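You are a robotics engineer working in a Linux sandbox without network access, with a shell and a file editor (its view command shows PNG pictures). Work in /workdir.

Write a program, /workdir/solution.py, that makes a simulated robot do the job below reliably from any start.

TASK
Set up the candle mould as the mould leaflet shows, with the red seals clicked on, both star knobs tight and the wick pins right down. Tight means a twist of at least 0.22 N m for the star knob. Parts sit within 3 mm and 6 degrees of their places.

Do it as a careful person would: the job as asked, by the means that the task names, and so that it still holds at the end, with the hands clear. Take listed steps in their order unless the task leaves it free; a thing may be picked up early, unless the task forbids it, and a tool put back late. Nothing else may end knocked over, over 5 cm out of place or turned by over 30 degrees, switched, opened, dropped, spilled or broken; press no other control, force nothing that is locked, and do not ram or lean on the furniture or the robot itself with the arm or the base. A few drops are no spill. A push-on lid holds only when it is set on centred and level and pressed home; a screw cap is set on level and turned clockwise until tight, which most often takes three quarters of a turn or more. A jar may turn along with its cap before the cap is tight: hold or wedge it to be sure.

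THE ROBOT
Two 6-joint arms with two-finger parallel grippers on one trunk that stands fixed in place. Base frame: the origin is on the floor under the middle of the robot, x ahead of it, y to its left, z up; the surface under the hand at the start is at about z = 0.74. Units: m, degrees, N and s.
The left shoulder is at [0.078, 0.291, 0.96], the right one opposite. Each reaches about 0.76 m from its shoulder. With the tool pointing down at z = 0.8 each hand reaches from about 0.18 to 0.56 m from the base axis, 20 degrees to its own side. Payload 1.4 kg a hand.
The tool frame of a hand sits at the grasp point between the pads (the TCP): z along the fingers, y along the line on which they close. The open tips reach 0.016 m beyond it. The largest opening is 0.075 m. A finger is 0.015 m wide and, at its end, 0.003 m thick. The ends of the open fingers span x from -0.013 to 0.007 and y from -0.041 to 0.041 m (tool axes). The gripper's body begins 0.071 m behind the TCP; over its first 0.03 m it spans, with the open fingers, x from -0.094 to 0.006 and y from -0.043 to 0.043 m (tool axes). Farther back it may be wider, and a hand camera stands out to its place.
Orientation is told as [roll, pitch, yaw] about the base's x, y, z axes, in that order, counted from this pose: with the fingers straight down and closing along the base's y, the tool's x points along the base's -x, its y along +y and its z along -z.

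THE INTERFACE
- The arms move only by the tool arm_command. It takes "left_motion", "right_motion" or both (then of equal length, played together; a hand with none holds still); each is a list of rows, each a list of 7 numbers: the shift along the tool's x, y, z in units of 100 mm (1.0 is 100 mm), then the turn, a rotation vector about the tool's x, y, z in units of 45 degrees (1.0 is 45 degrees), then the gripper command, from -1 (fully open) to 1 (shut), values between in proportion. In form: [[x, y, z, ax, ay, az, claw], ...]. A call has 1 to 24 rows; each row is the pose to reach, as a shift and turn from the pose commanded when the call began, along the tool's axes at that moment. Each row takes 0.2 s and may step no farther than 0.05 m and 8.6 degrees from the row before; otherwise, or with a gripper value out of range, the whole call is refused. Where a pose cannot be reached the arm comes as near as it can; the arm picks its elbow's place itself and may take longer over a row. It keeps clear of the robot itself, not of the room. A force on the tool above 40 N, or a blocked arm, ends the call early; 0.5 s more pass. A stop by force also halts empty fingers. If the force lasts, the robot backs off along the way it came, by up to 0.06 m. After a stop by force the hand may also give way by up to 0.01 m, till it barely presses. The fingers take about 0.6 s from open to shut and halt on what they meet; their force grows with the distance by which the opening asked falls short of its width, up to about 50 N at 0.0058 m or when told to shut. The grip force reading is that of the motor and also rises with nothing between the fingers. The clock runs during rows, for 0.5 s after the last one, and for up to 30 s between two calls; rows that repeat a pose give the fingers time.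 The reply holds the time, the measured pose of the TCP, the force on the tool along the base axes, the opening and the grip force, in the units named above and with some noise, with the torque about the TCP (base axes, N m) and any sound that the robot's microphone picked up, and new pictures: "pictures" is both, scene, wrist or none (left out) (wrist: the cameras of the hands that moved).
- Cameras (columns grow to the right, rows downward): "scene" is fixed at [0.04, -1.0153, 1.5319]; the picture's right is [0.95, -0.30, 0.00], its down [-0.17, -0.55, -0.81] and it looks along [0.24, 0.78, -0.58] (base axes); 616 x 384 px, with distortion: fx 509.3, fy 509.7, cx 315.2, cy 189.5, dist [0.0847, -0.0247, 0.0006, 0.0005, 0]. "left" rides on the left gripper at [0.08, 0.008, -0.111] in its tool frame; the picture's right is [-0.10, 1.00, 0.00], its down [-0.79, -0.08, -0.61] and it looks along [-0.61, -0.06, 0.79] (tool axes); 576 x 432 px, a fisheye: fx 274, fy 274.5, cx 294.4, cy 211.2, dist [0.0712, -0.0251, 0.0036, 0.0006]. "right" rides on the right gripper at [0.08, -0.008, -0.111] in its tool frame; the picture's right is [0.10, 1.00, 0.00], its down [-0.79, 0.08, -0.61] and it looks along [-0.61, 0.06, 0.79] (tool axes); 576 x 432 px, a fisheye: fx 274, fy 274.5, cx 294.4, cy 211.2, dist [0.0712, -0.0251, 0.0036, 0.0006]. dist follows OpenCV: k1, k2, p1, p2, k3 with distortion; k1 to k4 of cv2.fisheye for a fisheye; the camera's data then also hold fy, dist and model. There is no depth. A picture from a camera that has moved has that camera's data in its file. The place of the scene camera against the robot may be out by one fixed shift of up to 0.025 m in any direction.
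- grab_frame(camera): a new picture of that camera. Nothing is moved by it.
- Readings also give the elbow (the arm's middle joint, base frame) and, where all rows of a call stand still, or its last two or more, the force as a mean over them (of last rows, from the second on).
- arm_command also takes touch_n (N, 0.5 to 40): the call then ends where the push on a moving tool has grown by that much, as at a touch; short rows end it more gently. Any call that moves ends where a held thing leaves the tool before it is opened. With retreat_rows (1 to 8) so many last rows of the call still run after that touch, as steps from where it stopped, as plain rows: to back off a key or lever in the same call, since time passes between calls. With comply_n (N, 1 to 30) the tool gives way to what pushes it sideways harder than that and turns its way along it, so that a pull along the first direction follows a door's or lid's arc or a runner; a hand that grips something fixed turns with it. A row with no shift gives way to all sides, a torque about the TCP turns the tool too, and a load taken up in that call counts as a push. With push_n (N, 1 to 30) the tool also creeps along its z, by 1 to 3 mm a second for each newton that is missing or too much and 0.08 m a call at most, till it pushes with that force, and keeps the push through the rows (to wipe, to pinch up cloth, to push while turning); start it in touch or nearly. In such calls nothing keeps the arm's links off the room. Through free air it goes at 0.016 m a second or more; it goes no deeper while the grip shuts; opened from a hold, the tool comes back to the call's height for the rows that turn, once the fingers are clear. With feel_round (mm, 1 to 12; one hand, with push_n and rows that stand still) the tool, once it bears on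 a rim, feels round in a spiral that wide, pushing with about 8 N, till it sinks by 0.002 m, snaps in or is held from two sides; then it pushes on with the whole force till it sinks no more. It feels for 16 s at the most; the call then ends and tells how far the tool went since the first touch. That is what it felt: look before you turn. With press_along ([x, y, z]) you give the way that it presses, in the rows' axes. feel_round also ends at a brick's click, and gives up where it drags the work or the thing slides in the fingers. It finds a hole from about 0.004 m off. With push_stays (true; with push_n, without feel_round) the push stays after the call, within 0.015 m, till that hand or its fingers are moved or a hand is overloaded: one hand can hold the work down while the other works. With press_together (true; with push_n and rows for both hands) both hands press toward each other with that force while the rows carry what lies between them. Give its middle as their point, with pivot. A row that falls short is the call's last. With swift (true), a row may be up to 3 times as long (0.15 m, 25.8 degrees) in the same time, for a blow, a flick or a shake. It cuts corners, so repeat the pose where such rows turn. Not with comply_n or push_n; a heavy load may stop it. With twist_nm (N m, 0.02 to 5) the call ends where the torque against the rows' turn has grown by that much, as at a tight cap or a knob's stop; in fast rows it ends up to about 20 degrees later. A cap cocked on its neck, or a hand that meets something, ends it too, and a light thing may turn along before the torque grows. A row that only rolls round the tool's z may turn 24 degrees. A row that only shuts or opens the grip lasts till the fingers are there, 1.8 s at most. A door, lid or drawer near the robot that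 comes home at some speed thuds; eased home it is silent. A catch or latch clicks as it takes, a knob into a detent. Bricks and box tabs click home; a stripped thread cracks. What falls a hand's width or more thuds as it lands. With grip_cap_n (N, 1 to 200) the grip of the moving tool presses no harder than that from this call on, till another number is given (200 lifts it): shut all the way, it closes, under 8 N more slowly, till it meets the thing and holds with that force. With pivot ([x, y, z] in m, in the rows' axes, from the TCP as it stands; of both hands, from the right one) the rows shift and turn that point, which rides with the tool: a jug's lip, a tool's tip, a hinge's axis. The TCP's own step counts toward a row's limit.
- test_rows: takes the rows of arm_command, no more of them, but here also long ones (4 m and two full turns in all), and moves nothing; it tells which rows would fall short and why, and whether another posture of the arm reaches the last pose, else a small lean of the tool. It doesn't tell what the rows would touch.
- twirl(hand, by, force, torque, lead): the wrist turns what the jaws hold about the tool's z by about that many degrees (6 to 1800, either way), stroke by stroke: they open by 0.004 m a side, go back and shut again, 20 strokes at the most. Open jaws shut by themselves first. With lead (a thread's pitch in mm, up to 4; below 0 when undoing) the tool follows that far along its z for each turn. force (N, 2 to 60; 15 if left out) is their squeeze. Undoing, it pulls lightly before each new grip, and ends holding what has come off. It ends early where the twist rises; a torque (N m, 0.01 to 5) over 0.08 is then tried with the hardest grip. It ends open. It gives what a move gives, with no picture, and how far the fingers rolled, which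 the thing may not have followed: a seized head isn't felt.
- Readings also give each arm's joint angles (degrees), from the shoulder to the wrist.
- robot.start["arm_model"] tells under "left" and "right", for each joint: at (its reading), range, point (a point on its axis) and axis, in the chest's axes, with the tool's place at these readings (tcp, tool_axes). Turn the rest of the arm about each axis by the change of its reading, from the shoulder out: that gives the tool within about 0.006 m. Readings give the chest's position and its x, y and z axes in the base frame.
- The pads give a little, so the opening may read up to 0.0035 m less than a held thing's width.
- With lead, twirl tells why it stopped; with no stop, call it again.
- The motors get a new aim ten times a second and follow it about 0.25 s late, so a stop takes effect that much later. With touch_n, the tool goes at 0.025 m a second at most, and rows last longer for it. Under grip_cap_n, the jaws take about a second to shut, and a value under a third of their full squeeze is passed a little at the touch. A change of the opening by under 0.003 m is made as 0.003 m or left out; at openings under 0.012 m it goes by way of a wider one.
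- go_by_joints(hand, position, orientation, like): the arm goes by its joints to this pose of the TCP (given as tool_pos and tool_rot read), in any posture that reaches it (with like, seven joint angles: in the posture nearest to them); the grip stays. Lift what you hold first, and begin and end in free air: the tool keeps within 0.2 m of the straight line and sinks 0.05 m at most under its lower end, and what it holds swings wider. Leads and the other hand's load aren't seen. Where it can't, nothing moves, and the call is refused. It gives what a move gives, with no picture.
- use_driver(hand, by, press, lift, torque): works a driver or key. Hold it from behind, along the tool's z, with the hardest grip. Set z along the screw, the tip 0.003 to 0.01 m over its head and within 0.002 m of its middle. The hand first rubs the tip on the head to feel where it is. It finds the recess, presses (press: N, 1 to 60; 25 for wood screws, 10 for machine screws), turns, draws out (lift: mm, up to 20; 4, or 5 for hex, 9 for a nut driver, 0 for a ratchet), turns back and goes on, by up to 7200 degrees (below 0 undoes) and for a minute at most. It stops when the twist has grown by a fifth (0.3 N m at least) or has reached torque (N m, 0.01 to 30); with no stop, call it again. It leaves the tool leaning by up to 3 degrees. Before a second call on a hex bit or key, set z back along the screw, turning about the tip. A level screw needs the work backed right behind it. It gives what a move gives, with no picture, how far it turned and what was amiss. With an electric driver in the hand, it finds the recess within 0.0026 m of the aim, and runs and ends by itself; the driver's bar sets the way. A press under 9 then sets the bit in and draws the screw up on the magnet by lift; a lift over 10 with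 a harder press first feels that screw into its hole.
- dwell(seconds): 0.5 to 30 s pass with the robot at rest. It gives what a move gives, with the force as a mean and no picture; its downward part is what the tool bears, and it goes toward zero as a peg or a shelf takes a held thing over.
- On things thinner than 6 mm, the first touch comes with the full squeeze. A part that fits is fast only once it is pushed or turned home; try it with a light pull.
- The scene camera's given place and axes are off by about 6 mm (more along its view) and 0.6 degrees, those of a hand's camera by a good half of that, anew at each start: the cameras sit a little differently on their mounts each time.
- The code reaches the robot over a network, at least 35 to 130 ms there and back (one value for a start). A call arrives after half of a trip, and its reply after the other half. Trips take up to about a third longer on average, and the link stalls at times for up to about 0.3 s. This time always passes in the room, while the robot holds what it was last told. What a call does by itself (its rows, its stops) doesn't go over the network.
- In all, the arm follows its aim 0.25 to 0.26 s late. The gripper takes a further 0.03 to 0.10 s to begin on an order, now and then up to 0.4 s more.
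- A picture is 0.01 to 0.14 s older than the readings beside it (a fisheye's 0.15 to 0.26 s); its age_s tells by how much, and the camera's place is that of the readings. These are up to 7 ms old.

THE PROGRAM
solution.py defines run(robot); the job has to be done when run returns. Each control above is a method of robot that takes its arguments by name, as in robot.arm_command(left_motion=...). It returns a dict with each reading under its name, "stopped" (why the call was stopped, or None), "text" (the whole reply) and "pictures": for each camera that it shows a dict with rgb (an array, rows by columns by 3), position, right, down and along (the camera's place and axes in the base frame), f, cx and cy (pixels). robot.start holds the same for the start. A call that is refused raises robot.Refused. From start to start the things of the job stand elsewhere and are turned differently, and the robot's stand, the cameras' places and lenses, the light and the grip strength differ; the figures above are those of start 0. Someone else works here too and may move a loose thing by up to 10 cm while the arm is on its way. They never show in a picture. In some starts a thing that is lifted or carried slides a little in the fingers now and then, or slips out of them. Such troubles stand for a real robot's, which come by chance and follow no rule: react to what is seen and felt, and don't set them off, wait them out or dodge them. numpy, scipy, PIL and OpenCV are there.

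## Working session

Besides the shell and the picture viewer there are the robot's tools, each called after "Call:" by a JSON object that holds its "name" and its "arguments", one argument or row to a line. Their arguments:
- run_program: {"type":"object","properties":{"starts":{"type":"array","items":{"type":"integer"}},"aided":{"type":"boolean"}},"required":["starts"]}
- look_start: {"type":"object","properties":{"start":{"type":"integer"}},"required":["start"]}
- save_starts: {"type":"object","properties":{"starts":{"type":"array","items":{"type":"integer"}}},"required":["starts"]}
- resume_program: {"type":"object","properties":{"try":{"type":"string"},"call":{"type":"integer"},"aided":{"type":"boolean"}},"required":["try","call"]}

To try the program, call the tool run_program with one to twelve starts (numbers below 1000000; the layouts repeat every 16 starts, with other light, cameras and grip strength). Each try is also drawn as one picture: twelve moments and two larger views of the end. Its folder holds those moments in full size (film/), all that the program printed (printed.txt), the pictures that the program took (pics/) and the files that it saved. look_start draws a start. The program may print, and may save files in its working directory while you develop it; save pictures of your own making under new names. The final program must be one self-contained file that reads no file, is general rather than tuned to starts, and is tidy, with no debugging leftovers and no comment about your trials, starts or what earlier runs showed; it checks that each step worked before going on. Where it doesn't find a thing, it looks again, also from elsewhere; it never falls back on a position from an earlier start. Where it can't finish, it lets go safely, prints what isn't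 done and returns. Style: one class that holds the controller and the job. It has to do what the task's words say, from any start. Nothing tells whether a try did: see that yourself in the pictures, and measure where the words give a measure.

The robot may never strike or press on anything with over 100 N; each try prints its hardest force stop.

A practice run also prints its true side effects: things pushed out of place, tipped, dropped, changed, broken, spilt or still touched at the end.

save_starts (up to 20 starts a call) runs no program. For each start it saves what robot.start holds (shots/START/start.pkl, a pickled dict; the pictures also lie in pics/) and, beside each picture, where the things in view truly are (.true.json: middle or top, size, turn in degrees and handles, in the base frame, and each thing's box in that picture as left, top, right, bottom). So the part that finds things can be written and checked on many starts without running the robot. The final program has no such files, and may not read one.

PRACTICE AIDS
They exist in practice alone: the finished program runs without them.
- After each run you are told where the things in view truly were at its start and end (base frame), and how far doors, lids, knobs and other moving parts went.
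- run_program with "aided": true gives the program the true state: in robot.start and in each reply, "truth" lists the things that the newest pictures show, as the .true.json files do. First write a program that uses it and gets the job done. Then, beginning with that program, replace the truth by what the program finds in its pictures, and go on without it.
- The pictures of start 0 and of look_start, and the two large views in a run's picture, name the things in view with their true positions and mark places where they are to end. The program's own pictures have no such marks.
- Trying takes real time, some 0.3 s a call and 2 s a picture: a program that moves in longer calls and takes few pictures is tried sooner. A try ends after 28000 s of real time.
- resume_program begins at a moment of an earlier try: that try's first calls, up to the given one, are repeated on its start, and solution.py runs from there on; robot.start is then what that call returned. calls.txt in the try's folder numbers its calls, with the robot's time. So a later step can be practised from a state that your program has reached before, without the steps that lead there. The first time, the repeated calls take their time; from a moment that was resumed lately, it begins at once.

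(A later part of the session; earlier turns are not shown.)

```bash
cd /workdir; cat src/a_geo.py
```

```text
"""Set up the candle mould: seals, tubes, pouring plate, star knobs, wick bar, wick pins.

The arms' readings are some degrees out, so each arm is first calibrated against the mould base
as its hand camera sees it. From then on all poses are in the mould's frame: the origin is on the
table under the middle of the base, x points away from the robot, y along the base, z up.
Parts are measured by fitting their edges to the hand pictures, on the table and in the fingers.
"""
from functools import lru_cache
from itertools import groupby, permutations, product
from types import SimpleNamespace as Record

import cv2
import numpy as np
from scipy.optimize import least_squares
from scipy.spatial import ConvexHull
from scipy.spatial.transform import Rotation

MM = 0.001
DEG = np.pi / 180
X, Y, Z = np.eye(3)
DOWN = np.diag([-1.0, 1.0, -1.0])
SIDE = {"left": 1, "right": -1}
TABLE_Z = 0.74
OPEN = 0.075
TIP = 0.0155


# ---------------------------------------------------------------- poses and arm kinematics

def pose(position=(0, 0, 0), axes=np.eye(3)):
    T = np.eye(4)
    T[:3, :3], T[:3, 3] = axes, position
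    return T


def inverse(T):
    return pose(-T[:3, :3].T @ T[:3, 3], T[:3, :3].T)


def apply(T, points):
    return np.asarray(points) @ T[:3, :3].T + T[:3, 3]


def turn(vector):
    return cv2.Rodrigues(np.array(vector, float))[0]


def twist(six):
    return pose(six[:3], turn(six[3:6]))


def untwist(T):
    return np.r_[T[:3, 3], Rotation.from_matrix(T[:3, :3]).as_rotvec()]


def blend(A, B, share):
    return A @ twist(share * untwist(inverse(A) @ B))


def shifted(T, shift):
    return pose(T[:3, 3] + shift, T[:3, :3])


def turned(T, vector, about):
    """T turned about an axis through the point `about`."""
    return pose(about, turn(vector)) @ pose(-np.asarray(about)) @ T


def flat(x, y, z=0.0, yaw=0.0):
    return pose((x, y, z), turn(yaw * Z))


def heading(T):
    return np.arctan2(T[1, 0], T[0, 0])


def slant(T):
    return np.arccos(np.clip(T[2, 2], -1, 1))


def pointing(yaw, tilt=0.0, roll=0.0):
    """Tool axes: the fingers point down, tilted away from the camera, which looks toward yaw."""
    return turn(yaw * Z) @ turn(-tilt * Y) @ turn(roll * X) @ DOWN


def spread(xy, z, tilt, yaw):
    """Standard deviations of a pose, from millimetres and degrees."""
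    return np.array([xy * MM, xy * MM, z * MM, tilt * DEG, tilt * DEG, yaw * DEG])


UPPER_ARM = 0.264
FOREARM = np.array([0.245, 0.0, 0.06])
WRIST_DROP = 0.074
WRIST_TO_TCP = np.array([-0.044, 0.0, -0.1663])
JOINT_LOW = np.array([-140, -80, 0, -84, 8, -114]) * DEG
JOINT_HIGH = np.array([165, 112, 158, 84, 172, 114]) * DEG
# With a straighter elbow the forces that are read mean nothing.
FULL_STRETCH = 0.511


def arm_root(hand):
    return np.array([0.06, 0.3 * SIDE[hand], 0.96])


def forward(hand, q):
    """The tool pose at the joint angles q, in the robot's frame."""
    side = SIDE[hand]
    swing, pitch = turn(-side * q[0] * Z), turn((q[1] + q[2] + q[3] - np.pi) * Y)
    wrist = (0.02 * X + turn(q[1] * Y) @ (UPPER_ARM * Z) + turn((q[1] + q[2] - np.pi / 2) * Y) @ FOREARM
             - pitch @ (WRIST_DROP * Z))
    axes = swing @ pitch @ turn(side * (q[4] - np.pi / 2) * X) @ turn(side * q[5] * Z)
    return pose(arm_root(hand) + swing @ wrist + axes @ WRIST_TO_TCP, axes @ DOWN)


def joints(hand, T):
    """The joint angles for a tool pose; the elbow comes out straight if it is too far."""
    side, axes = SIDE[hand], T[:3, :3] @ DOWN
    wrist = T[:3, 3] - axes @ WRIST_TO_TCP - arm_root(hand)
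    swing = np.arctan2(wrist[1], wrist[0])
    M = turn(-swing * Z) @ axes
    pitch, lean, roll = np.arctan2(M[0, 2], M[2, 2]), np.arcsin(-M[1, 2]), np.arctan2(M[1, 0], M[1, 1])
    out = np.hypot(wrist[0], wrist[1]) + WRIST_DROP * np.sin(pitch) - 0.02
    up = wrist[2] + WRIST_DROP * np.cos(pitch)
    a, b = UPPER_ARM, np.linalg.norm(FOREARM)
    bend = np.arccos(np.clip((out ** 2 + up ** 2 - a * a - b * b) / (2 * a * b), -1, 1))
    shoulder = np.arctan2(out, up) - np.arctan2(b * np.sin(bend), a + b * np.cos(bend))
    elbow = bend + np.arctan2(FOREARM[2], FOREARM[0])
    return np.array([-side * swing, shoulder, elbow, pitch + np.pi - shoulder - elbow,
                     np.pi / 2 + side * lean, side * roll])


# ---------------------------------------------------------------- convex solids

def solid(corners):
    corners = np.array(corners, float)
    planes = np.unique(ConvexHull(corners).equations.round(6), axis=0)
    return Record(corners=corners, planes=planes)


def block(x0, x1, y0, y1, z0, z1):
    return solid([(x, y, z) for x in (x0, x1) for y in (y0, y1) for z in (z0, z1)])


def column(y, z0, z1, r0, r1=None):
    angles = np.arange(16) * np.pi / 8
    return solid([(r * np.cos(a), y + r * np.sin(a), z) for a in angles for r, z in ((r0, z0), (r1 or r0, z1))])


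def surface(solids, step=5 * MM):
    """Points all over the faces of the solids."""
    points = []
    for body in solids:
        for corners in body.corners[ConvexHull(body.corners).simplices]:
            n = int(np.linalg.norm(corners - np.roll(corners, 1, 0), axis=1).max() / step) + 1
            points.append(np.array([(i, j, n - i - j) for i in range(n + 1) for j in range(n + 1 - i)]) / n @ corners)
    points = np.vstack(points)
    return points[np.unique((points / step).round(), axis=0, return_index=True)[1]]


def hidden(points, eye, solids, margin):
    """Which points the solids, grown by margin, hide from the eye."""
    out = np.zeros(len(points), bool)
    for body in solids:
        normals, offsets = body.planes[:, :3], body.planes[:, 3] - margin
        start, end = points @ normals.T + offsets, normals @ eye + offsets
        crossing = start / np.where(np.abs(start - end) < 1e-9, 1e-9, start - end)
        enter = np.where(start > 0, crossing, 0).max(1)
        leave = np.where(end > 0, crossing, 1).min(1)
        out |= (enter < leave) & ~((start > 0) & (end > 0)).any(1)
    return out


def clearance(points, solids):
    """A lower bound of the distance between the points and the solids."""
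    return min((points @ b.planes[:, :3].T + b.planes[:, 3]).max(1).min(initial=1.0) for b in solids)


FINGER_SECTIONS = ((-0.011, 0.0055, 0.003, TIP), (-0.034, 0.0055, 0.009, -0.009),
                   (-0.060, 0.0055, 0.020, -0.034), (-0.094, 0.0055, 0.027, -0.050),
                   (-0.094, 0.0055, 0.027, -0.075))
HAND_BODY = [block(-0.094, 0.006, -0.046, 0.046, -0.101, -0.061), block(-0.080, -0.010, -0.036, 0.036, -0.25, -0.10)]
CAMERA_BODY = [block(0.0, 0.080, -0.018, 0.018, -0.135, -0.115), block(0.062, 0.108, -0.026, 0.026, -0.145, -0.100)]
LINE_OF_SIGHT = [solid([(0.08, side * 0.012, -0.111) for side in (-1, 1)]
                       + [(x, side * 0.018, z) for x, z in ((0.012, -0.04), (0.04, -0.015)) for side in (-1, 1)])]


@lru_cache(maxsize=None)
def finger_solids(width_mm):
    half = width_mm * MM / 2
    return [solid([(x, side * (half + y), z) for x0, x1, thick, z in pair for x in (x0, x1) for y in (0, thick)])
            for side in (-1, 1) for pair in zip(FINGER_SECTIONS, FINGER_SECTIONS[1:])]


def hand_solids(width):
    return finger_solids(round(width / MM)) + HAND_BODY


@lru_cache(maxsize=None)
def hand_corners(width):
    return np.vstack([body.corners for body in hand_solids(width) + CAMERA_BODY])


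@lru_cache(maxsize=None)
def hand_points(width):
    return surface(hand_solids(width) + CAMERA_BODY, 25 * MM)


ROBOT_BODY = [block(-0.2, 0.162, -0.5, 0.5, 0.6, 0.85)] + [
    solid(column(0, -0.16, 0.12, 0.075).corners + arm_root(hand)) for hand in SIDE]


def slack(hand, q, width=0.0):
    """How far the arm is from a joint's end, from its full stretch, or from the robot's body (2 mm a degree)."""
    stretch = np.linalg.norm(UPPER_ARM * Z + turn((q[2] - np.pi / 2) * Y) @ FOREARM)
    angle = min((q - JOINT_LOW).min(), (JOINT_HIGH - q).min(), (FULL_STRETCH - stretch) * DEG / (2 * MM))
    if angle <= 0:
        return angle
    return min(angle, clearance(apply(forward(hand, q), hand_points(width)), ROBOT_BODY) * DEG / (2 * MM))


# ---------------------------------------------------------------- pictures and edge fitting

# A cue is the direction in which the colour inside an edge differs from the colour outside it.
ANY = np.zeros(3)
LIGHT = np.array([0.3, 0.59, 0.11])
DARK = -LIGHT
RED = np.array([1.0, -1.0, 0.0])
BLUE = np.array([0.0, -1.0, 1.0])
GREY = np.array([0.7, -1.4, 0.7])
YELLOW = np.array([0.5, 0.5, -1.0])
BLUR = 0.5
# How many pixels away edges are sought, round by round.
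NEAR, WIDE, FAR = (5, 3, 2, 1.5), (10, 7, 5, 3, 2, 1.5), (14, 10, 7, 5, 3, 2, 1.5)


def make_view(picture, hand, width):
    """A hand picture with its lens and its read pose; colours are relative to the table's mat."""
    rgb = cv2.GaussianBlur(picture["rgb"].astype(np.float32), (0, 0), 0.6)
    green = (rgb[..., 1] > 1.08 * np.maximum(rgb[..., 0], rgb[..., 2])) & (rgb[..., 1] > 60)
    mat = np.median(rgb[green], axis=0) if green.sum() > 500 else np.array([105, 135, 100], np.float32)
    u, _, vt = np.linalg.svd(np.array([picture["right"], picture["down"], picture["along"]]).T)
    return Record(hand=hand, width=width, colour=rgb / mat, mat=mat, read=pose(picture["position"], u @ vt),
                  focus=np.array([picture["f"], picture["fy"]]), centre=np.array([picture["cx"], picture["cy"]]),
                  warp=np.r_[np.asarray(picture["dist"])[3::-1], 1.0], camera=None, tool=None, held=[])


def project(view, points):
    """Pixels of points that are given in the camera's frame."""
    radius = np.hypot(points[..., 0], points[..., 1]) + 1e-12
    angle = np.arctan2(radius, points[..., 2])
    bent = angle * np.polyval(view.warp, np.minimum(angle, 1.6) ** 2)
    return points[..., :2] * (bent / radius)[..., None] * view.focus + view.centre


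def rays(view, pixels):
    offset = (np.asarray(pixels, float) - view.centre) / view.focus
    bent = np.linalg.norm(offset, axis=-1) + 1e-12
    angle = bent
    for _ in range(8):
        angle = bent / np.polyval(view.warp, angle ** 2)
    return np.concatenate([offset * (np.sin(angle) / bent)[..., None], np.cos(angle)[..., None]], -1)


def sample(image, pixels):
    pixels = pixels.astype(np.float32)
    return cv2.remap(image, pixels[..., 0], pixels[..., 1], cv2.INTER_CUBIC, borderMode=cv2.BORDER_REPLICATE)


def in_picture(view, pixels):
    size = np.array(view.colour.shape[1::-1])
    return ((pixels > 3) & (pixels < size - 4)).all(-1) & (np.linalg.norm(pixels - view.centre, axis=-1) < 296)


def segment(a, b, cue, step=3 * MM):
    """Edge points as rows of position, tangent and cue; the inside is to the left of the tangent."""
    a, b = np.array(a, float), np.array(b, float)
    length = np.linalg.norm(b - a)
    count = max(2, round(length / step))
    points = a + (np.arange(count)[:, None] + 0.5) / count * (b - a)
    return np.hstack([points, np.tile(np.r_[(b - a) / length, cue], (count, 1))])


def ring(y, z, radius, cue, step=2 * MM, lobes=0, depth=0.0):
    angles = np.linspace(0, 2 * np.pi, max(14, round(2 * np.pi * radius / step)), endpoint=False)
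    r, slope = radius - depth * (np.cos(lobes * angles) + 1), depth * lobes * np.sin(lobes * angles)
    out, along = (np.c_[np.cos(a), np.sin(a), 0 * a] for a in (angles, angles + np.pi / 2))
    tangents = along + out * (slope / r)[:, None]
    tangents /= np.linalg.norm(tangents, axis=1)[:, None]
    return np.hstack([out * r[:, None] + (0, y, z), tangents, np.tile(cue, (len(angles), 1))])


def flanks(eye, y, z0, z1, r0, r1, cue, step=3 * MM):
    """The two outline edges of an upright cylinder or cone."""
    toward = eye[:2] - (0, y)
    at_eye = r0 + (r1 - r0) * (eye[2] - z0) / (z1 - z0)
    opening = np.arccos(np.clip(at_eye / (np.linalg.norm(toward) + 1e-9), -1, 1))
    edges = []
    for side in (1, -1):
        angle = np.arctan2(toward[1], toward[0]) + side * opening
        ends = [(r * np.cos(angle), y + r * np.sin(angle), z) for r, z in ((r0, z0), (r1, z1))]
        edges.append(segment(*ends[::side], cue, step))
    return np.vstack(edges)


def rectangle(half_x, half_y, z, cue):
    corners = [(half_x, -half_y, z), (half_x, half_y, z), (-half_x, half_y, z), (-half_x, -half_y, z)]
    return np.vstack([segment(corners[i - 1], corners[i], cue) for i in range(4)])


def facing(edges, eye):
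    """For the level edges of an upright wall: how squarely the wall's outside faces the eye."""
    toward = eye - edges[:, :3]
    return np.cross(edges[:, 3:6], toward)[:, 2] / -np.linalg.norm(toward, axis=1)


def reverse(edges):
    return edges * (1, 1, 1, -1, -1, -1, 1, 1, 1)


def outline(eye, top, foot, crease=None):
    """The parts of a body's top and foot edges that bound it as seen from the eye, and its crease from above."""
    above, below = eye[2] > top[0, 2], eye[2] < foot[0, 2]
    near_top, near_foot = facing(top, eye) > 0.03, facing(foot, eye) > 0.03
    edges = [top[~near_top] if above else reverse(top[near_top]), reverse(foot[~near_foot]) if below else foot[near_foot]]
    if crease is not None and eye[2] - top[0, 2] > 0.1 * np.linalg.norm(eye):
        edges.append(crease[facing(crease, eye) > 0.2])
    return np.vstack(edges)


def drum(eye, z0, z1, r0, r1, cue, step=2 * MM):
    """The whole outline of a cylinder or cone."""
    ends = outline(eye, ring(0, z1, r1, cue, step), ring(0, z0, r0, cue, step))
    return np.vstack([ends, flanks(eye, 0, z0, z1, r0, r1, cue, 1.3 * step)])


def visible_edges(view, shape, T, others):
    """The edges of a shape at pose T that nothing hides; others are (solids, pose) pairs."""
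    eye = apply(inverse(T), view.camera[:3, 3])
    edges = (shape.fallen.edges if shape.fallen and T[2, 2] < 0.9 else shape.edges)(eye)
    edges = edges[in_picture(view, project(view, apply(inverse(view.camera) @ T, edges[:, :3])))]
    edges = edges[~hidden(edges[:, :3], eye, shape.solids if len(shape.solids) > 1 else [], -0.4 * MM)]
    for solids, place, margin in [(hand_solids(view.width), view.tool, 1.0 * MM), *view.held, *others]:
        to_other = inverse(place) @ T
        edges = edges[~hidden(apply(to_other, edges[:, :3]), apply(to_other, eye), solids, margin)]
    return edges


def edge_profiles(view, M, edges, reach):
    """Pixels, inward normals, and the edge strength at each offset along the normals."""
    pixels = project(view, apply(M, edges[:, :3]))
    tangents = project(view, apply(M, edges[:, :3] + 1e-4 * edges[:, 3:6])) - pixels
    tangents /= np.linalg.norm(tangents, axis=1)[:, None] + 1e-12
    normals = np.c_[tangents[:, 1], -tangents[:, 0]]
    offsets = np.arange(-reach - 1, reach + 1.01, 0.25)
    lines = pixels[:, None] + offsets[:, None] * normals[:, None]
    colours = sum(sample(view.colour, lines + along * tangents[:, None]) for along in (-0.8, 0, 0.8)) / 3
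    change = colours[:, 4:] - colours[:, :-4]
    cues = edges[:, 6:9]
    strength = np.where(cues.any(1)[:, None], np.einsum("nsc,nc->ns", change, cues),
                        np.linalg.norm(change, axis=2) / np.sqrt(3))
    return pixels, normals, offsets[2:-2], strength


def match_edges(view, M, edges, reach):
    """For each edge point the best edge in the picture: its pixel, the normal and a weight."""
    pixels, normals, offsets, strength = edge_profiles(view, M, edges, reach)
    peaks = np.zeros_like(strength)
    middle = strength[:, 1:-1]
    peaks[:, 1:-1] = middle * ((middle >= strength[:, 2:]) & (middle > strength[:, :-2]))
    peaks = np.maximum(peaks, 0) * np.exp(-(offsets / reach) ** 2)
    rows, best = np.arange(len(edges)), np.clip(peaks.argmax(1), 1, len(offsets) - 2)
    a, b, c = (strength[rows, best + k] for k in (-1, 0, 1))
    found = offsets[best] + 0.25 * np.clip(0.5 * (a - c) / (a - 2 * b + c - 1e-9), -1, 1)
    return pixels + found[:, None] * normals, normals, np.clip((peaks[rows, best] - 0.01) / 0.03, 0, 1)


def fit(views, shape, guess, sigma, about=None, reaches=NEAR, others=(), start=None):
    """Fit a shape's pose to the pictures; sigma holds it near the guess, in the frame `about`.

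    A seventh unknown takes up the blur, which moves all edges inward or outward alike.
    Gives the pose, its covariance, the share of the visible edge points found, and their number.
    """
    about = guess if about is None else about
    inside = inverse(about) @ guess
    state = np.zeros(7) if start is None else np.r_[untwist(inverse(about) @ start @ inverse(inside)), 0.0]
    prior = np.diag(1 / np.r_[sigma, BLUR] ** 2)
    for reach in reaches:
        T, terms = about @ twist(state) @ inside, []
        for view in views:
            edges = visible_edges(view, shape, T, others)
            edges = edges[edges[:, 6:].any(1) | (reach < 6)]
            if len(edges):
                terms.append((view, edges, *match_edges(view, inverse(view.camera) @ T, edges, reach)))
        for _ in range(3):
            normal, slope, hits, seen = prior.copy(), prior @ state, 0.0, 0
            probes = [about @ twist(state[:6] + step) @ inside for step in np.vstack([np.zeros(6), 1e-6 * np.eye(6)])]
            for view, edges, found, normals, weight in terms:
                to_camera, signed = inverse(view.camera), edges[:, 6:].any(1)
                miss = [((project(view, apply(to_camera @ P, edges[:, :3])) - found) * normals).sum(1) for P in probes]
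                J = np.c_[(np.array(miss[1:]) - miss[0]).T / 1e-6, signed]
                error = miss[0] + state[6] * signed
                trust = weight / (1 + (4 * error / reach) ** 2) / (0.45 * reach) ** 2
                normal += J.T @ (J * trust[:, None])
                slope += J.T @ (trust * error)
                hits, seen = hits + (weight * (np.abs(error) < 0.9)).sum(), seen + len(edges)
            state = state - np.linalg.solve(normal, slope)
    return Record(pose=about @ twist(state) @ inside, covariance=np.linalg.inv(normal)[:6, :6],
                  score=hits / max(seen, 1), seen=seen, blur=state[6])
```

```bash
cd /workdir; cat src/b_shapes.py
```

```text
# ---------------------------------------------------------------- the parts

# Each part's origin is under its middle; z is up and y runs along it.
STUDS = (30 * MM, -30 * MM)
POSTS = (93 * MM, -93 * MM)
BASE_TOP = 13 * MM
STUD_TOP = 18.7 * MM
SHOULDER = 93.6 * MM
THREAD_TOP = 109.5 * MM
PILOT_TOP = 133 * MM
PLATE_FLOOR = 5 * MM
KNOB_DOWN = 100.3 * MM
BAR_TOP = 131.7 * MM


def base_edges(eye):
    cue = (BLUE + DARK) / 2
    edges = [outline(eye, rectangle(40.5 * MM, 110.3 * MM, 12.2 * MM, cue), rectangle(39.8 * MM, 109.9 * MM, 3.1 * MM, cue),
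                     rectangle(39 * MM, 109.2 * MM, 12.8 * MM, LIGHT))]
    edges += [ring(y, STUD_TOP, 5.8 * MM, LIGHT) for y in STUDS]
    for y in POSTS:
        edges += [flanks(eye, y, BASE_TOP, SHOULDER, 6.3 * MM, 6.3 * MM, ANY), ring(y, SHOULDER, 6.2 * MM, LIGHT),
                  flanks(eye, y, SHOULDER, THREAD_TOP, 2.6 * MM, 2.6 * MM, ANY, 2 * MM),
                  flanks(eye, y, THREAD_TOP, PILOT_TOP - 3 * MM, 2.1 * MM, 2.1 * MM, ANY, 2 * MM)]
    return np.vstack(edges)


def seal_edges(eye):
    edges = [drum(eye, 0, 19.7 * MM, 21 * MM, 19.85 * MM, RED)]
    if eye[2] - 9.3 * MM > 0.6 * np.hypot(*eye[:2]):
        edges.append(ring(0, 9.3 * MM, 1.7 * MM, DARK))
    if eye[2] < 0:
        edges.append(reverse(ring(0, 0, 6.8 * MM, DARK, 1.5 * MM)))
    return np.vstack(edges)


def tube_edges(eye):
    return np.vstack([ring(0, 80 * MM, 25 * MM, LIGHT), ring(0, 80 * MM, 21.8 * MM, DARK),
                      flanks(eye, 0, 10 * MM, 78 * MM, 25 * MM, 25 * MM, ANY)])


def lying_tube_edges(eye):
    top, foot = (ring(0, z, 25 * MM, 2 * RED + LIGHT) for z in (80 * MM, 0))
    edges = [reverse(top[facing(top, eye) > 0.4]), foot[facing(foot, eye) > 0.4],
             flanks(eye, 0, 0, 80 * MM, 25 * MM, 25 * MM, 2 * RED + 0.3 * LIGHT)]
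    if abs(eye[2] - 40 * MM) > 40 * MM + 0.25 * np.hypot(*eye[:2]):
        bore = ring(0, 80 * MM * (eye[2] > 0), 21.8 * MM, DARK, 4 * MM)
        edges.append(bore if eye[2] > 0 else reverse(bore))
    return np.vstack(edges)


def plate_edges(eye):
    cue = (RED + YELLOW) / 2
    floor, foot = (rectangle(29 * MM, 106 * MM, z, cue) for z in (PLATE_FLOOR, 0))
    ends = np.abs(floor[:, 1]) > 59 * MM
    rim = rectangle(29 * MM, 58.4 * MM, 14 * MM, cue)
    edges = [outline(eye, np.vstack([floor[ends], rim[np.abs(rim[:, 4]) > 0.5]]), foot),
             rectangle(29 * MM, 58.4 * MM, 14 * MM, ANY)[np.abs(rim[:, 3]) > 0.5]]
    edges += [ring(y, PLATE_FLOOR, 20 * MM, ANY) for y in STUDS]
    edges += [ring(y, PLATE_FLOOR, 3.5 * MM, ANY, 1 * MM) for y in POSTS]
    return np.vstack(edges)


def knob_edges(eye, body=DARK):
    top, foot, crease = (ring(0, z * MM, 16.75 * MM, cue, 1.5 * MM, 6, 1.28 * MM)
                         for z, cue in ((19.8, body), (7.8, body), (19.8, ANY)))
    edges = [outline(eye, top, foot, crease)]
    if eye[2] > 20 * MM + 0.2 * np.hypot(*eye[:2]):
        edges.append(ring(0, 19.8 * MM, 3.2 * MM, DARK, 1 * MM))
    return np.vstack(edges)


def fallen_knob_edges(eye):
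    edges = [knob_edges(eye, 2 * GREY + 0.6 * DARK), drum(eye, 0, 8 * MM, 8 * MM, 8 * MM, (RED + YELLOW) / 2, 1.5 * MM)]
    if eye[2] < 0:
        edges.append(reverse(ring(0, 0, 3 * MM, DARK, 1 * MM)))
    return np.vstack(edges)


def bar_edges(eye):
    top, foot = rectangle(9 * MM, 106 * MM, 12 * MM, (RED + 3 * LIGHT) / 3), rectangle(9 * MM, 106 * MM, 0, RED)
    edges = [outline(eye, top, foot, rectangle(9 * MM, 106 * MM, 12 * MM, LIGHT))]
    edges += [ring(y, 12 * MM, 1.9 * MM, DARK, 0.8 * MM) for y in STUDS]
    edges += [ring(y, 12 * MM, 2.7 * MM, ANY, 0.8 * MM) for y in POSTS]
    return np.vstack(edges)


def pin_edges(eye):
    return np.vstack([drum(eye, 112 * MM, 128.3 * MM, 6.8 * MM, 6.8 * MM, YELLOW, 1.2 * MM),
                      flanks(eye, 0, 2 * MM, 112 * MM, 1.45 * MM, 1.45 * MM, ANY)])


def stand_edges(eye):
    top, foot = (rectangle(22.5 * MM, 45 * MM, z, RED) for z in (45 * MM, 0))
    return outline(eye, top, foot, rectangle(22.5 * MM, 45 * MM, 45 * MM, LIGHT))


def face(size, colour, tolerance):
    """What a thing is searched for by: its top face's half width, half length (0 if round) and height.

    Its colour there is the brightness and the ratios of red and of blue to green, against the mat's.
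    """
    return Record(size=np.array(size) * MM, colour=np.log(colour), tolerance=np.array(tolerance))


def kind(name, edges, solids, top_face, long=False, rest=0.0):
    return Record(name=name, edges=edges, solids=solids, points=surface(solids), face=top_face, long=long, rest=rest,
                  corners=np.vstack([body.corners for body in solids]), core=np.zeros(3), pitches=np.zeros(1), fallen=None)


def handling(shape, width, low, rise, ys, z, gap, proud, push):
    """How a part is gripped (its width, the height of the fingertips on it), how far it is lifted straight,
    where it belongs on the mould, how far above that it is lined up, how far above that it may come
    to rest before it is pressed home, and with what force that is done."""
    vars(shape).update(width=width * MM, low=low * MM, rise=rise * MM, gap=gap * MM, proud=proud * MM, push=push,
                       places=[flat(0, y, z * MM) for y in ys])


def toppling(shape, core, pitches, leeway, headings, edges=None, top_face=None):
    """Where on its axis a round part is gripped when it has fallen, the pitches at which it may lie, how far
    off one of them it may be set down, from how many headings it is fitted, and how it looks."""
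    shape.core, shape.pitches = core * MM * Z, np.array((0, *pitches)) * DEG
    shape.fallen = Record(leeway=leeway * DEG, headings=headings, edges=edges or shape.edges, face=top_face or shape.face)


def squashed(shape, width):
    """A soft shape as it looks between fingers that are this far apart."""
    scale = np.array([1, np.clip((width + MM) / shape.width, 0.7, 1), 1])
    return kind(shape.name, lambda eye: shape.edges(eye / scale) * np.r_[scale, scale, 1, 1, 1], shape.solids, shape.face)


def assembly(parts):
    """The parts together as one shape."""
    def edges(eye):
        own = [(part.pose, part.shape.edges(apply(inverse(part.pose), eye))) for part in parts]
        return np.vstack([np.c_[apply(T, rows[:, :3]), rows[:, 3:6] @ T[:3, :3].T, rows[:, 6:]] for T, rows in own])
    return kind("mould", edges, [solid(apply(part.pose, body.corners)) for part in parts for body in part.shape.solids], None)


def lying(shape, pitch):
    """The pose of a part that touches the table at this pitch, with its core over the origin."""
    axes = turn(pitch * Y)
    return pose((-axes[0] @ shape.core, 0, -(shape.corners @ axes[2]).min()), axes)


def fallen_poses(shape, spot):
    return [spot @ flat(0, 0, 0, yaw) @ lying(shape, pitch) for pitch in shape.pitches[1:]
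            for yaw in np.linspace(0, 2 * np.pi, shape.fallen.headings if pitch < 3 else 1, endpoint=False)]


BASE = kind("mould base", base_edges,
            [block(-39.5 * MM, 39.5 * MM, -109.5 * MM, 109.5 * MM, 3 * MM, 12.5 * MM)]
            + [column(y, 0, STUD_TOP, 5.7 * MM) for y in STUDS]
            + [column(y, 0, z, r * MM) for y in POSTS for z, r in ((SHOULDER, 6.3), (THREAD_TOP, 2.9), (PILOT_TOP, 2.2))],
            face((40, 110, 12), (0.8, 1.06, 1.43), (0.5, 0.08, 0.1)), long=True)
SEAL = kind("seal", seal_edges, [column(0, 0, 19.7 * MM, 21 * MM, 19.85 * MM)],
            face((20, 0, 19), (0.44, 3.05, 1.03), (0.6, 0.25, 0.15)))
TUBE = kind("tube", tube_edges, [column(0, 0, 80 * MM, 25 * MM)], face((20, 0, 80), (0.28, 1.07, 1.07), (0.35, 0.15, 0.2)))
PLATE = kind("pouring plate", plate_edges,
             [block(-29 * MM, 29 * MM, -106 * MM, 106 * MM, 0, PLATE_FLOOR)]
             + [block(x * MM, (x + 2.6) * MM, -58.5 * MM, 58.4 * MM, 0, 14 * MM) for x in (-29, 26.4)]
             + [block(-29 * MM, 29 * MM, y * MM, (y + 2.6) * MM, 0, 14 * MM) for y in (-58.4, 55.8)],
             face((29, 106, 6), (0.8, 1.85, 0.76), (0.8, 0.2, 0.14)), long=True)
KNOB = kind("star knob", knob_edges, [column(0, 8 * MM, 20 * MM, 15.5 * MM), column(0, 0, 8 * MM, 7.8 * MM)],
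            face((15, 0, 18), (0.45, 1.19, 1.24), (0.55, 0.1, 0.12)))
BAR = kind("wick bar", bar_edges, [block(-9 * MM, 9 * MM, -106 * MM, 106 * MM, 0, 12 * MM)],
           face((9, 106, 12), (1.25, 1.39, 0.92), (0.35, 0.1, 0.1)), long=True)
PIN = kind("wick pin", pin_edges, [column(0, 0, 112 * MM, 1.45 * MM), column(0, 112 * MM, 129 * MM, 6.8 * MM)],
           face((7, 0, 10), (0.95, 1.5, 0.47), (0.6, 0.16, 0.3)), rest=6 * MM)
STAND = kind("pin block", stand_edges, [block(-22.5 * MM, 22.5 * MM, -45 * MM, 45 * MM, 0, 45 * MM)],
             face((22.5, 45, 45), (0.75, 1.72, 0.86), (0.6, 0.12, 0.12)), long=True)

handling(SEAL, width=42, low=5, rise=20, ys=STUDS, z=13.2, gap=9.5, proud=7, push=28)
handling(TUBE, width=50, low=60, rise=20, ys=STUDS, z=13.6, gap=23.5, proud=7.5, push=9)
handling(PLATE, width=58, low=3, rise=30, ys=[0], z=94.5, gap=43, proud=4, push=7)
handling(KNOB, width=34, low=6, rise=20, ys=POSTS, z=106, gap=31, proud=4, push=3)
handling(BAR, width=18, low=2.5, rise=25, ys=[0], z=119.7, gap=17, proud=5, push=7)
handling(PIN, width=14, low=115, rise=54, ys=STUDS, z=20.3, gap=115.5, proud=1.6, push=12)

toppling(SEAL, core=10, pitches=(93, 180), leeway=18, headings=12)
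toppling(TUBE, core=40, pitches=(90,), leeway=18, headings=1, edges=lying_tube_edges,
         top_face=face((40, 13, 47), (1.55, 1.13, 1.26), (0.35, 0.12, 0.12)))
toppling(KNOB, core=14, pitches=(40, 90, 180), leeway=16, headings=12, edges=fallen_knob_edges)
toppling(PIN, core=122, pitches=(87,), leeway=40, headings=36)


# ---------------------------------------------------------------- searching the table

CELL = 2 * MM
WORK_AREA = np.array([-0.30, 0.26, -0.46, 0.46])
MATS = (((1, 1, 1), (0.9, 0.09, 0.12)), ((0.75, 0.98, 1.47), (0.9, 0.08, 0.11)))


def open_sight(view):
    """A mask of the pixels that the hand and the lens's rim leave free."""
    pixels = np.stack(np.meshgrid(np.arange(1.5, view.colour.shape[1], 4), np.arange(1.5, view.colour.shape[0], 4)), -1)
    to_tool = inverse(view.tool) @ view.camera
    far = apply(to_tool, rays(view, pixels).reshape(-1, 3))
    covered = hidden(far, to_tool[:3, 3], hand_solids(view.width), 3 * MM).reshape(pixels.shape[:2])
    free = (in_picture(view, pixels) & ~covered).astype(np.float32)
    return cv2.resize(free, view.colour.shape[1::-1], interpolation=cv2.INTER_NEAREST)


def likeness(view, colour, tolerance):
    logs = np.log(np.maximum(view.colour, 0.02))
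    features = logs[..., [1, 0, 2]] - logs[..., 1:2] * np.float32((0, 1, 1))
    return np.exp(-0.5 * (((features - colour) / tolerance) ** 2).sum(-1) ** 2 / 3).astype(np.float32)


def table_grid(area, z):
    x, y = np.meshgrid(np.arange(area[0], area[1], CELL), np.arange(area[2], area[3], CELL), indexing="ij")
    return np.stack([x, y, np.full_like(x, z)], -1)


def chart(views, grid, colour, tolerance):
    """How like the colour the grid's points look, as a mean over the views that see them from above."""
    total, weights = 0.0, 0.005
    for view in views:
        pixels = project(view, apply(inverse(view.camera), grid)).astype(np.float32)
        offset = view.camera[:3, 3] - grid
        steep = np.clip(offset[..., 2] / np.linalg.norm(offset, axis=-1) - 0.4, 0, 1)
        weight = cv2.remap(open_sight(view), pixels, None, cv2.INTER_NEAREST) * steep ** 2
        total = total + weight * cv2.remap(likeness(view, colour, tolerance), pixels, None, cv2.INTER_LINEAR)
        weights = weights + weight
    return np.float32(total / weights)


def find_clutter(views, parts):
    """Points on all that is neither a mat nor a part.

    Toward the robot that is the floor; anything else is taken to rise as steeply as the leaflet.
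    """
    grid = table_grid(WORK_AREA + (-0.1, 0.15, -0.2, 0.2), 0)
    taken = np.uint8(sum(chart(views, grid, np.log(colour), tolerance) for colour, tolerance in MATS) < 0.2)
    for part in parts:
        corners = (apply(part.pose, part.shape.points)[:, 1::-1] - grid[0, 0, 1::-1]) / CELL
        hull = cv2.convexHull(np.int32(corners))
        cv2.polylines(cv2.fillConvexPoly(taken, hull, 0), [hull], True, 0, 10)
    taken = cv2.morphologyEx(taken, cv2.MORPH_OPEN, cv2.getStructuringElement(cv2.MORPH_ELLIPSE, (25, 25)))
    taken = cv2.morphologyEx(taken, cv2.MORPH_CLOSE, np.ones((1, 47), np.uint8))
    grid[..., 2] = np.minimum(22 * MM + 1.4 * CELL * cv2.distanceTransform(taken, cv2.DIST_L2, 3), 0.28)
    grid[grid[..., 0] < -0.18, 2] = -0.1
    return grid[::4, ::4][taken[::4, ::4] > 0]


def search(views, top_face, area, count):
    """Places in the area (x from, x to, y from, y to) that look like the face, the best first."""
    half_x, half_y, z = top_face.size
    grid = table_grid(area, z)
    like = chart(views, grid, top_face.colour, top_face.tolerance)
    size = int((np.hypot(half_x, half_y) + 10 * MM) / CELL)
    x, y = np.mgrid[-size:size + 1, -size:size + 1] * CELL
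    yaws, scores = np.arange(-90, 90, 3 if half_y else 180) * DEG, []
    for yaw in yaws:
        across, along = np.abs(x * np.cos(yaw) + y * np.sin(yaw)), np.abs(y * np.cos(yaw) - x * np.sin(yaw))
        outside = np.maximum(across - half_x, along - half_y) if half_y else np.hypot(x, y) - half_x
        inner, band = outside < 0, (outside > 3 * MM) & (outside < 9 * MM)
        scores.append(cv2.filter2D(like, -1, inner / inner.sum() - band / band.sum(), borderType=cv2.BORDER_CONSTANT))
    best, places = np.max(scores, 0), []
    while len(places) < count and best.max() > 0.15:
        i, j = np.unravel_index(best.argmax(), best.shape)
        places.append(flat(*grid[i, j, :2], 0, yaws[np.argmax([s[i, j] for s in scores])]))
        best[np.linalg.norm(grid - grid[i, j], axis=-1) < max(1.8 * half_x, 0.4 * half_y, 15 * MM)] = 0
    return places


# ---------------------------------------------------------------- arm calibration

# Unknowns of an arm: the place of the robot against the mould, joint offsets, the place of the hand.
ARM_PRIOR = np.r_[0.1, 0.1, 0.015, 1 * DEG, 1 * DEG, 10 * DEG, np.array([1, 0.5, 0.8, 2.5, 1.5, 2.5]) * DEG,
                  spread(0.8, 1.5, 0.3, 0.3)]
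ARM_SCATTER = spread(0.25, 0.3, 0.06, 0.06)
JOINT_PLAY = 0.1 * DEG
JOINT_SOFTNESS = np.array([0, 0.045, 0.03, 0.37, 0.8, 0]) * DEG
ROUGH_MOULD = pose((0.435, -0.15, TABLE_Z))


def sag(hand, q):
    """How far the joints give under the arm's weight; the sums are masses times lever arms."""
    side, pitch = SIDE[hand], turn((q[1] + q[2] + q[3] - np.pi) * Y)
    gripper = turn(side * (q[4] - np.pi / 2) * X) @ turn(side * q[5] * Z) @ (-0.012, 0, -0.047)
    wrist = pitch[0] @ (gripper + (0.0135, 0, -0.104))
    elbow = wrist + turn((q[1] + q[2] - np.pi / 2) * Y)[0] @ (0.5, 0, 0.143)
    torque = 9.81 * np.array([0, elbow + 0.855 * np.sin(q[1]), elbow, wrist, -side * gripper[1] * pitch[0, 0], 0])
    return JOINT_SOFTNESS * torque + JOINT_PLAY * np.tanh(torque / 0.08)


def hand_pose(hand, errors, q):
    """Where the fingers are in the mould's frame, if the joints read q."""
    q = q + errors[6:12]
    return twist(errors[:6]) @ inverse(ROUGH_MOULD) @ forward(hand, q + sag(hand, q)) @ twist(errors[12:])


def hand_angles(hand, errors, T):
    q = joints(hand, ROUGH_MOULD @ inverse(twist(errors[:6])) @ T @ inverse(twist(errors[12:])))
    return q - sag(hand, q) - errors[6:12]


def calibrate(hand, errors, eye, sights):
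    """The arm's errors that explain best where its camera saw the base: sights of angles, pose and weights."""
    def misfit(values):
        misses = [s.weights @ untwist(s.camera @ inverse(hand_pose(hand, values, s.angles) @ eye)) for s in sights]
        return np.concatenate([miss / (1 + miss @ miss / 20) ** 0.25 for miss in misses] + [values / ARM_PRIOR])
    return least_squares(misfit, errors, x_scale=ARM_PRIOR, max_nfev=8).x


def find_fingertips(views, eye):
    """The camera's true pose on the hand, from where the open fingers' tips show in its pictures."""
    light = np.percentile([view.colour[..., 1] for view in views], 70, axis=0).astype(np.float32)
    tips, pixels = np.array([(0.006, side * 0.0392, TIP) for side in (-1, 1)]), []
    for expected in project(views[0], apply(inverse(eye), tips)):
        grid = expected + np.stack(np.meshgrid(np.arange(-30, 30, 0.25), np.arange(-22, 30, 0.25)), -1)
        patch = sample(light, grid)
        labels = cv2.connectedComponents(np.uint8(patch < np.percentile(patch, (3, 70)).mean()))[1]
        finger = labels == np.bincount(labels[-1], minlength=2)[1:].argmax() + 1
        top = finger.any(1).argmax()
        pixels.append((grid[top:top + 10][finger[top:top + 10]][:, 0].mean(), grid[top, 0, 1]))

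    def misfit(error):
        seen = project(views[0], apply(inverse(eye @ twist(error)), tips))
        return np.r_[(seen - pixels).ravel() / 0.3, error / spread(2.5, 2.5, 0.35, 0.35)]
    return eye @ twist(least_squares(misfit, np.zeros(6), x_scale=MM).x)


# ---------------------------------------------------------------- the tip of a held pin

def pin_line(view, T):
    """The pixel of the tip of a pin at T, and the direction in which its shaft runs there."""
    near, far = project(view, apply(inverse(view.camera) @ T, [(0, 0, 30 * MM), (0, 0, 0)]))
    return far, (far - near) / np.linalg.norm(far - near)


def find_pin_tip(view, T):
    """The pixel of the tip of the pin at about T, where the thin line of its shaft breaks off.

    The shaft is compared with what lies beside it in the bar's direction, so that the bar's edges drop out.
    """
    far, along = pin_line(view, T)
    across, bar = np.array([-along[1], along[0]]), project(view, apply(inverse(view.camera), T[:3, 3] + MM * Y)) - far
    beside = 3.5 * (across + np.clip(bar @ along / (bar @ across), -1.5, 1.5) * along)
    steps = np.arange(-60, 90, 0.25)
    lines = far + steps[:, None] * along + np.arange(-2, 3)[:, None, None] * across
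    left, middle, right = (np.sqrt(np.maximum(sample(view.colour, lines + side * beside), 0)) for side in (-1, 0, 1))
    ridge = np.linalg.norm(middle - np.clip(middle, np.minimum(left, right), np.maximum(left, right)), axis=2).max(0)
    length = np.cumsum(np.clip(ridge / 0.09 - 1, -1, 1))[12:-12]
    unbroken = np.maximum.accumulate(np.maximum.accumulate(length) - length) < 24
    end = 9 + length[unbroken].argmax()
    change = np.diff(middle[2, end - 8:end + 9], axis=0) @ (middle[2, end + 6] - middle[2, end - 6])
    weights = np.maximum(change - change.max() / 3, 1e-9)
    return far + (weights @ (steps[end - 8:end + 8] + 0.125) / weights.sum() - 0.6) * along


def pin_toward(view, T, pixel):
    """The pin's pose T, swung about its head, to or from the camera, till its tip shows level with the pixel."""
    length, (far, along) = 120 * MM, pin_line(view, T)
    ray = view.camera[:3, :3] @ rays(view, far + (pixel - far) @ along * along)
    head, eye = apply(T, length * Z), view.camera[:3, 3]
    nearest = eye + ray * (ray @ (head - eye))
    tip = nearest + ray * np.sqrt(max(0, length ** 2 - (head - nearest) @ (head - nearest)))
    return turned(T, np.cross(T[:3, 2], (head - tip) / length), head)
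```

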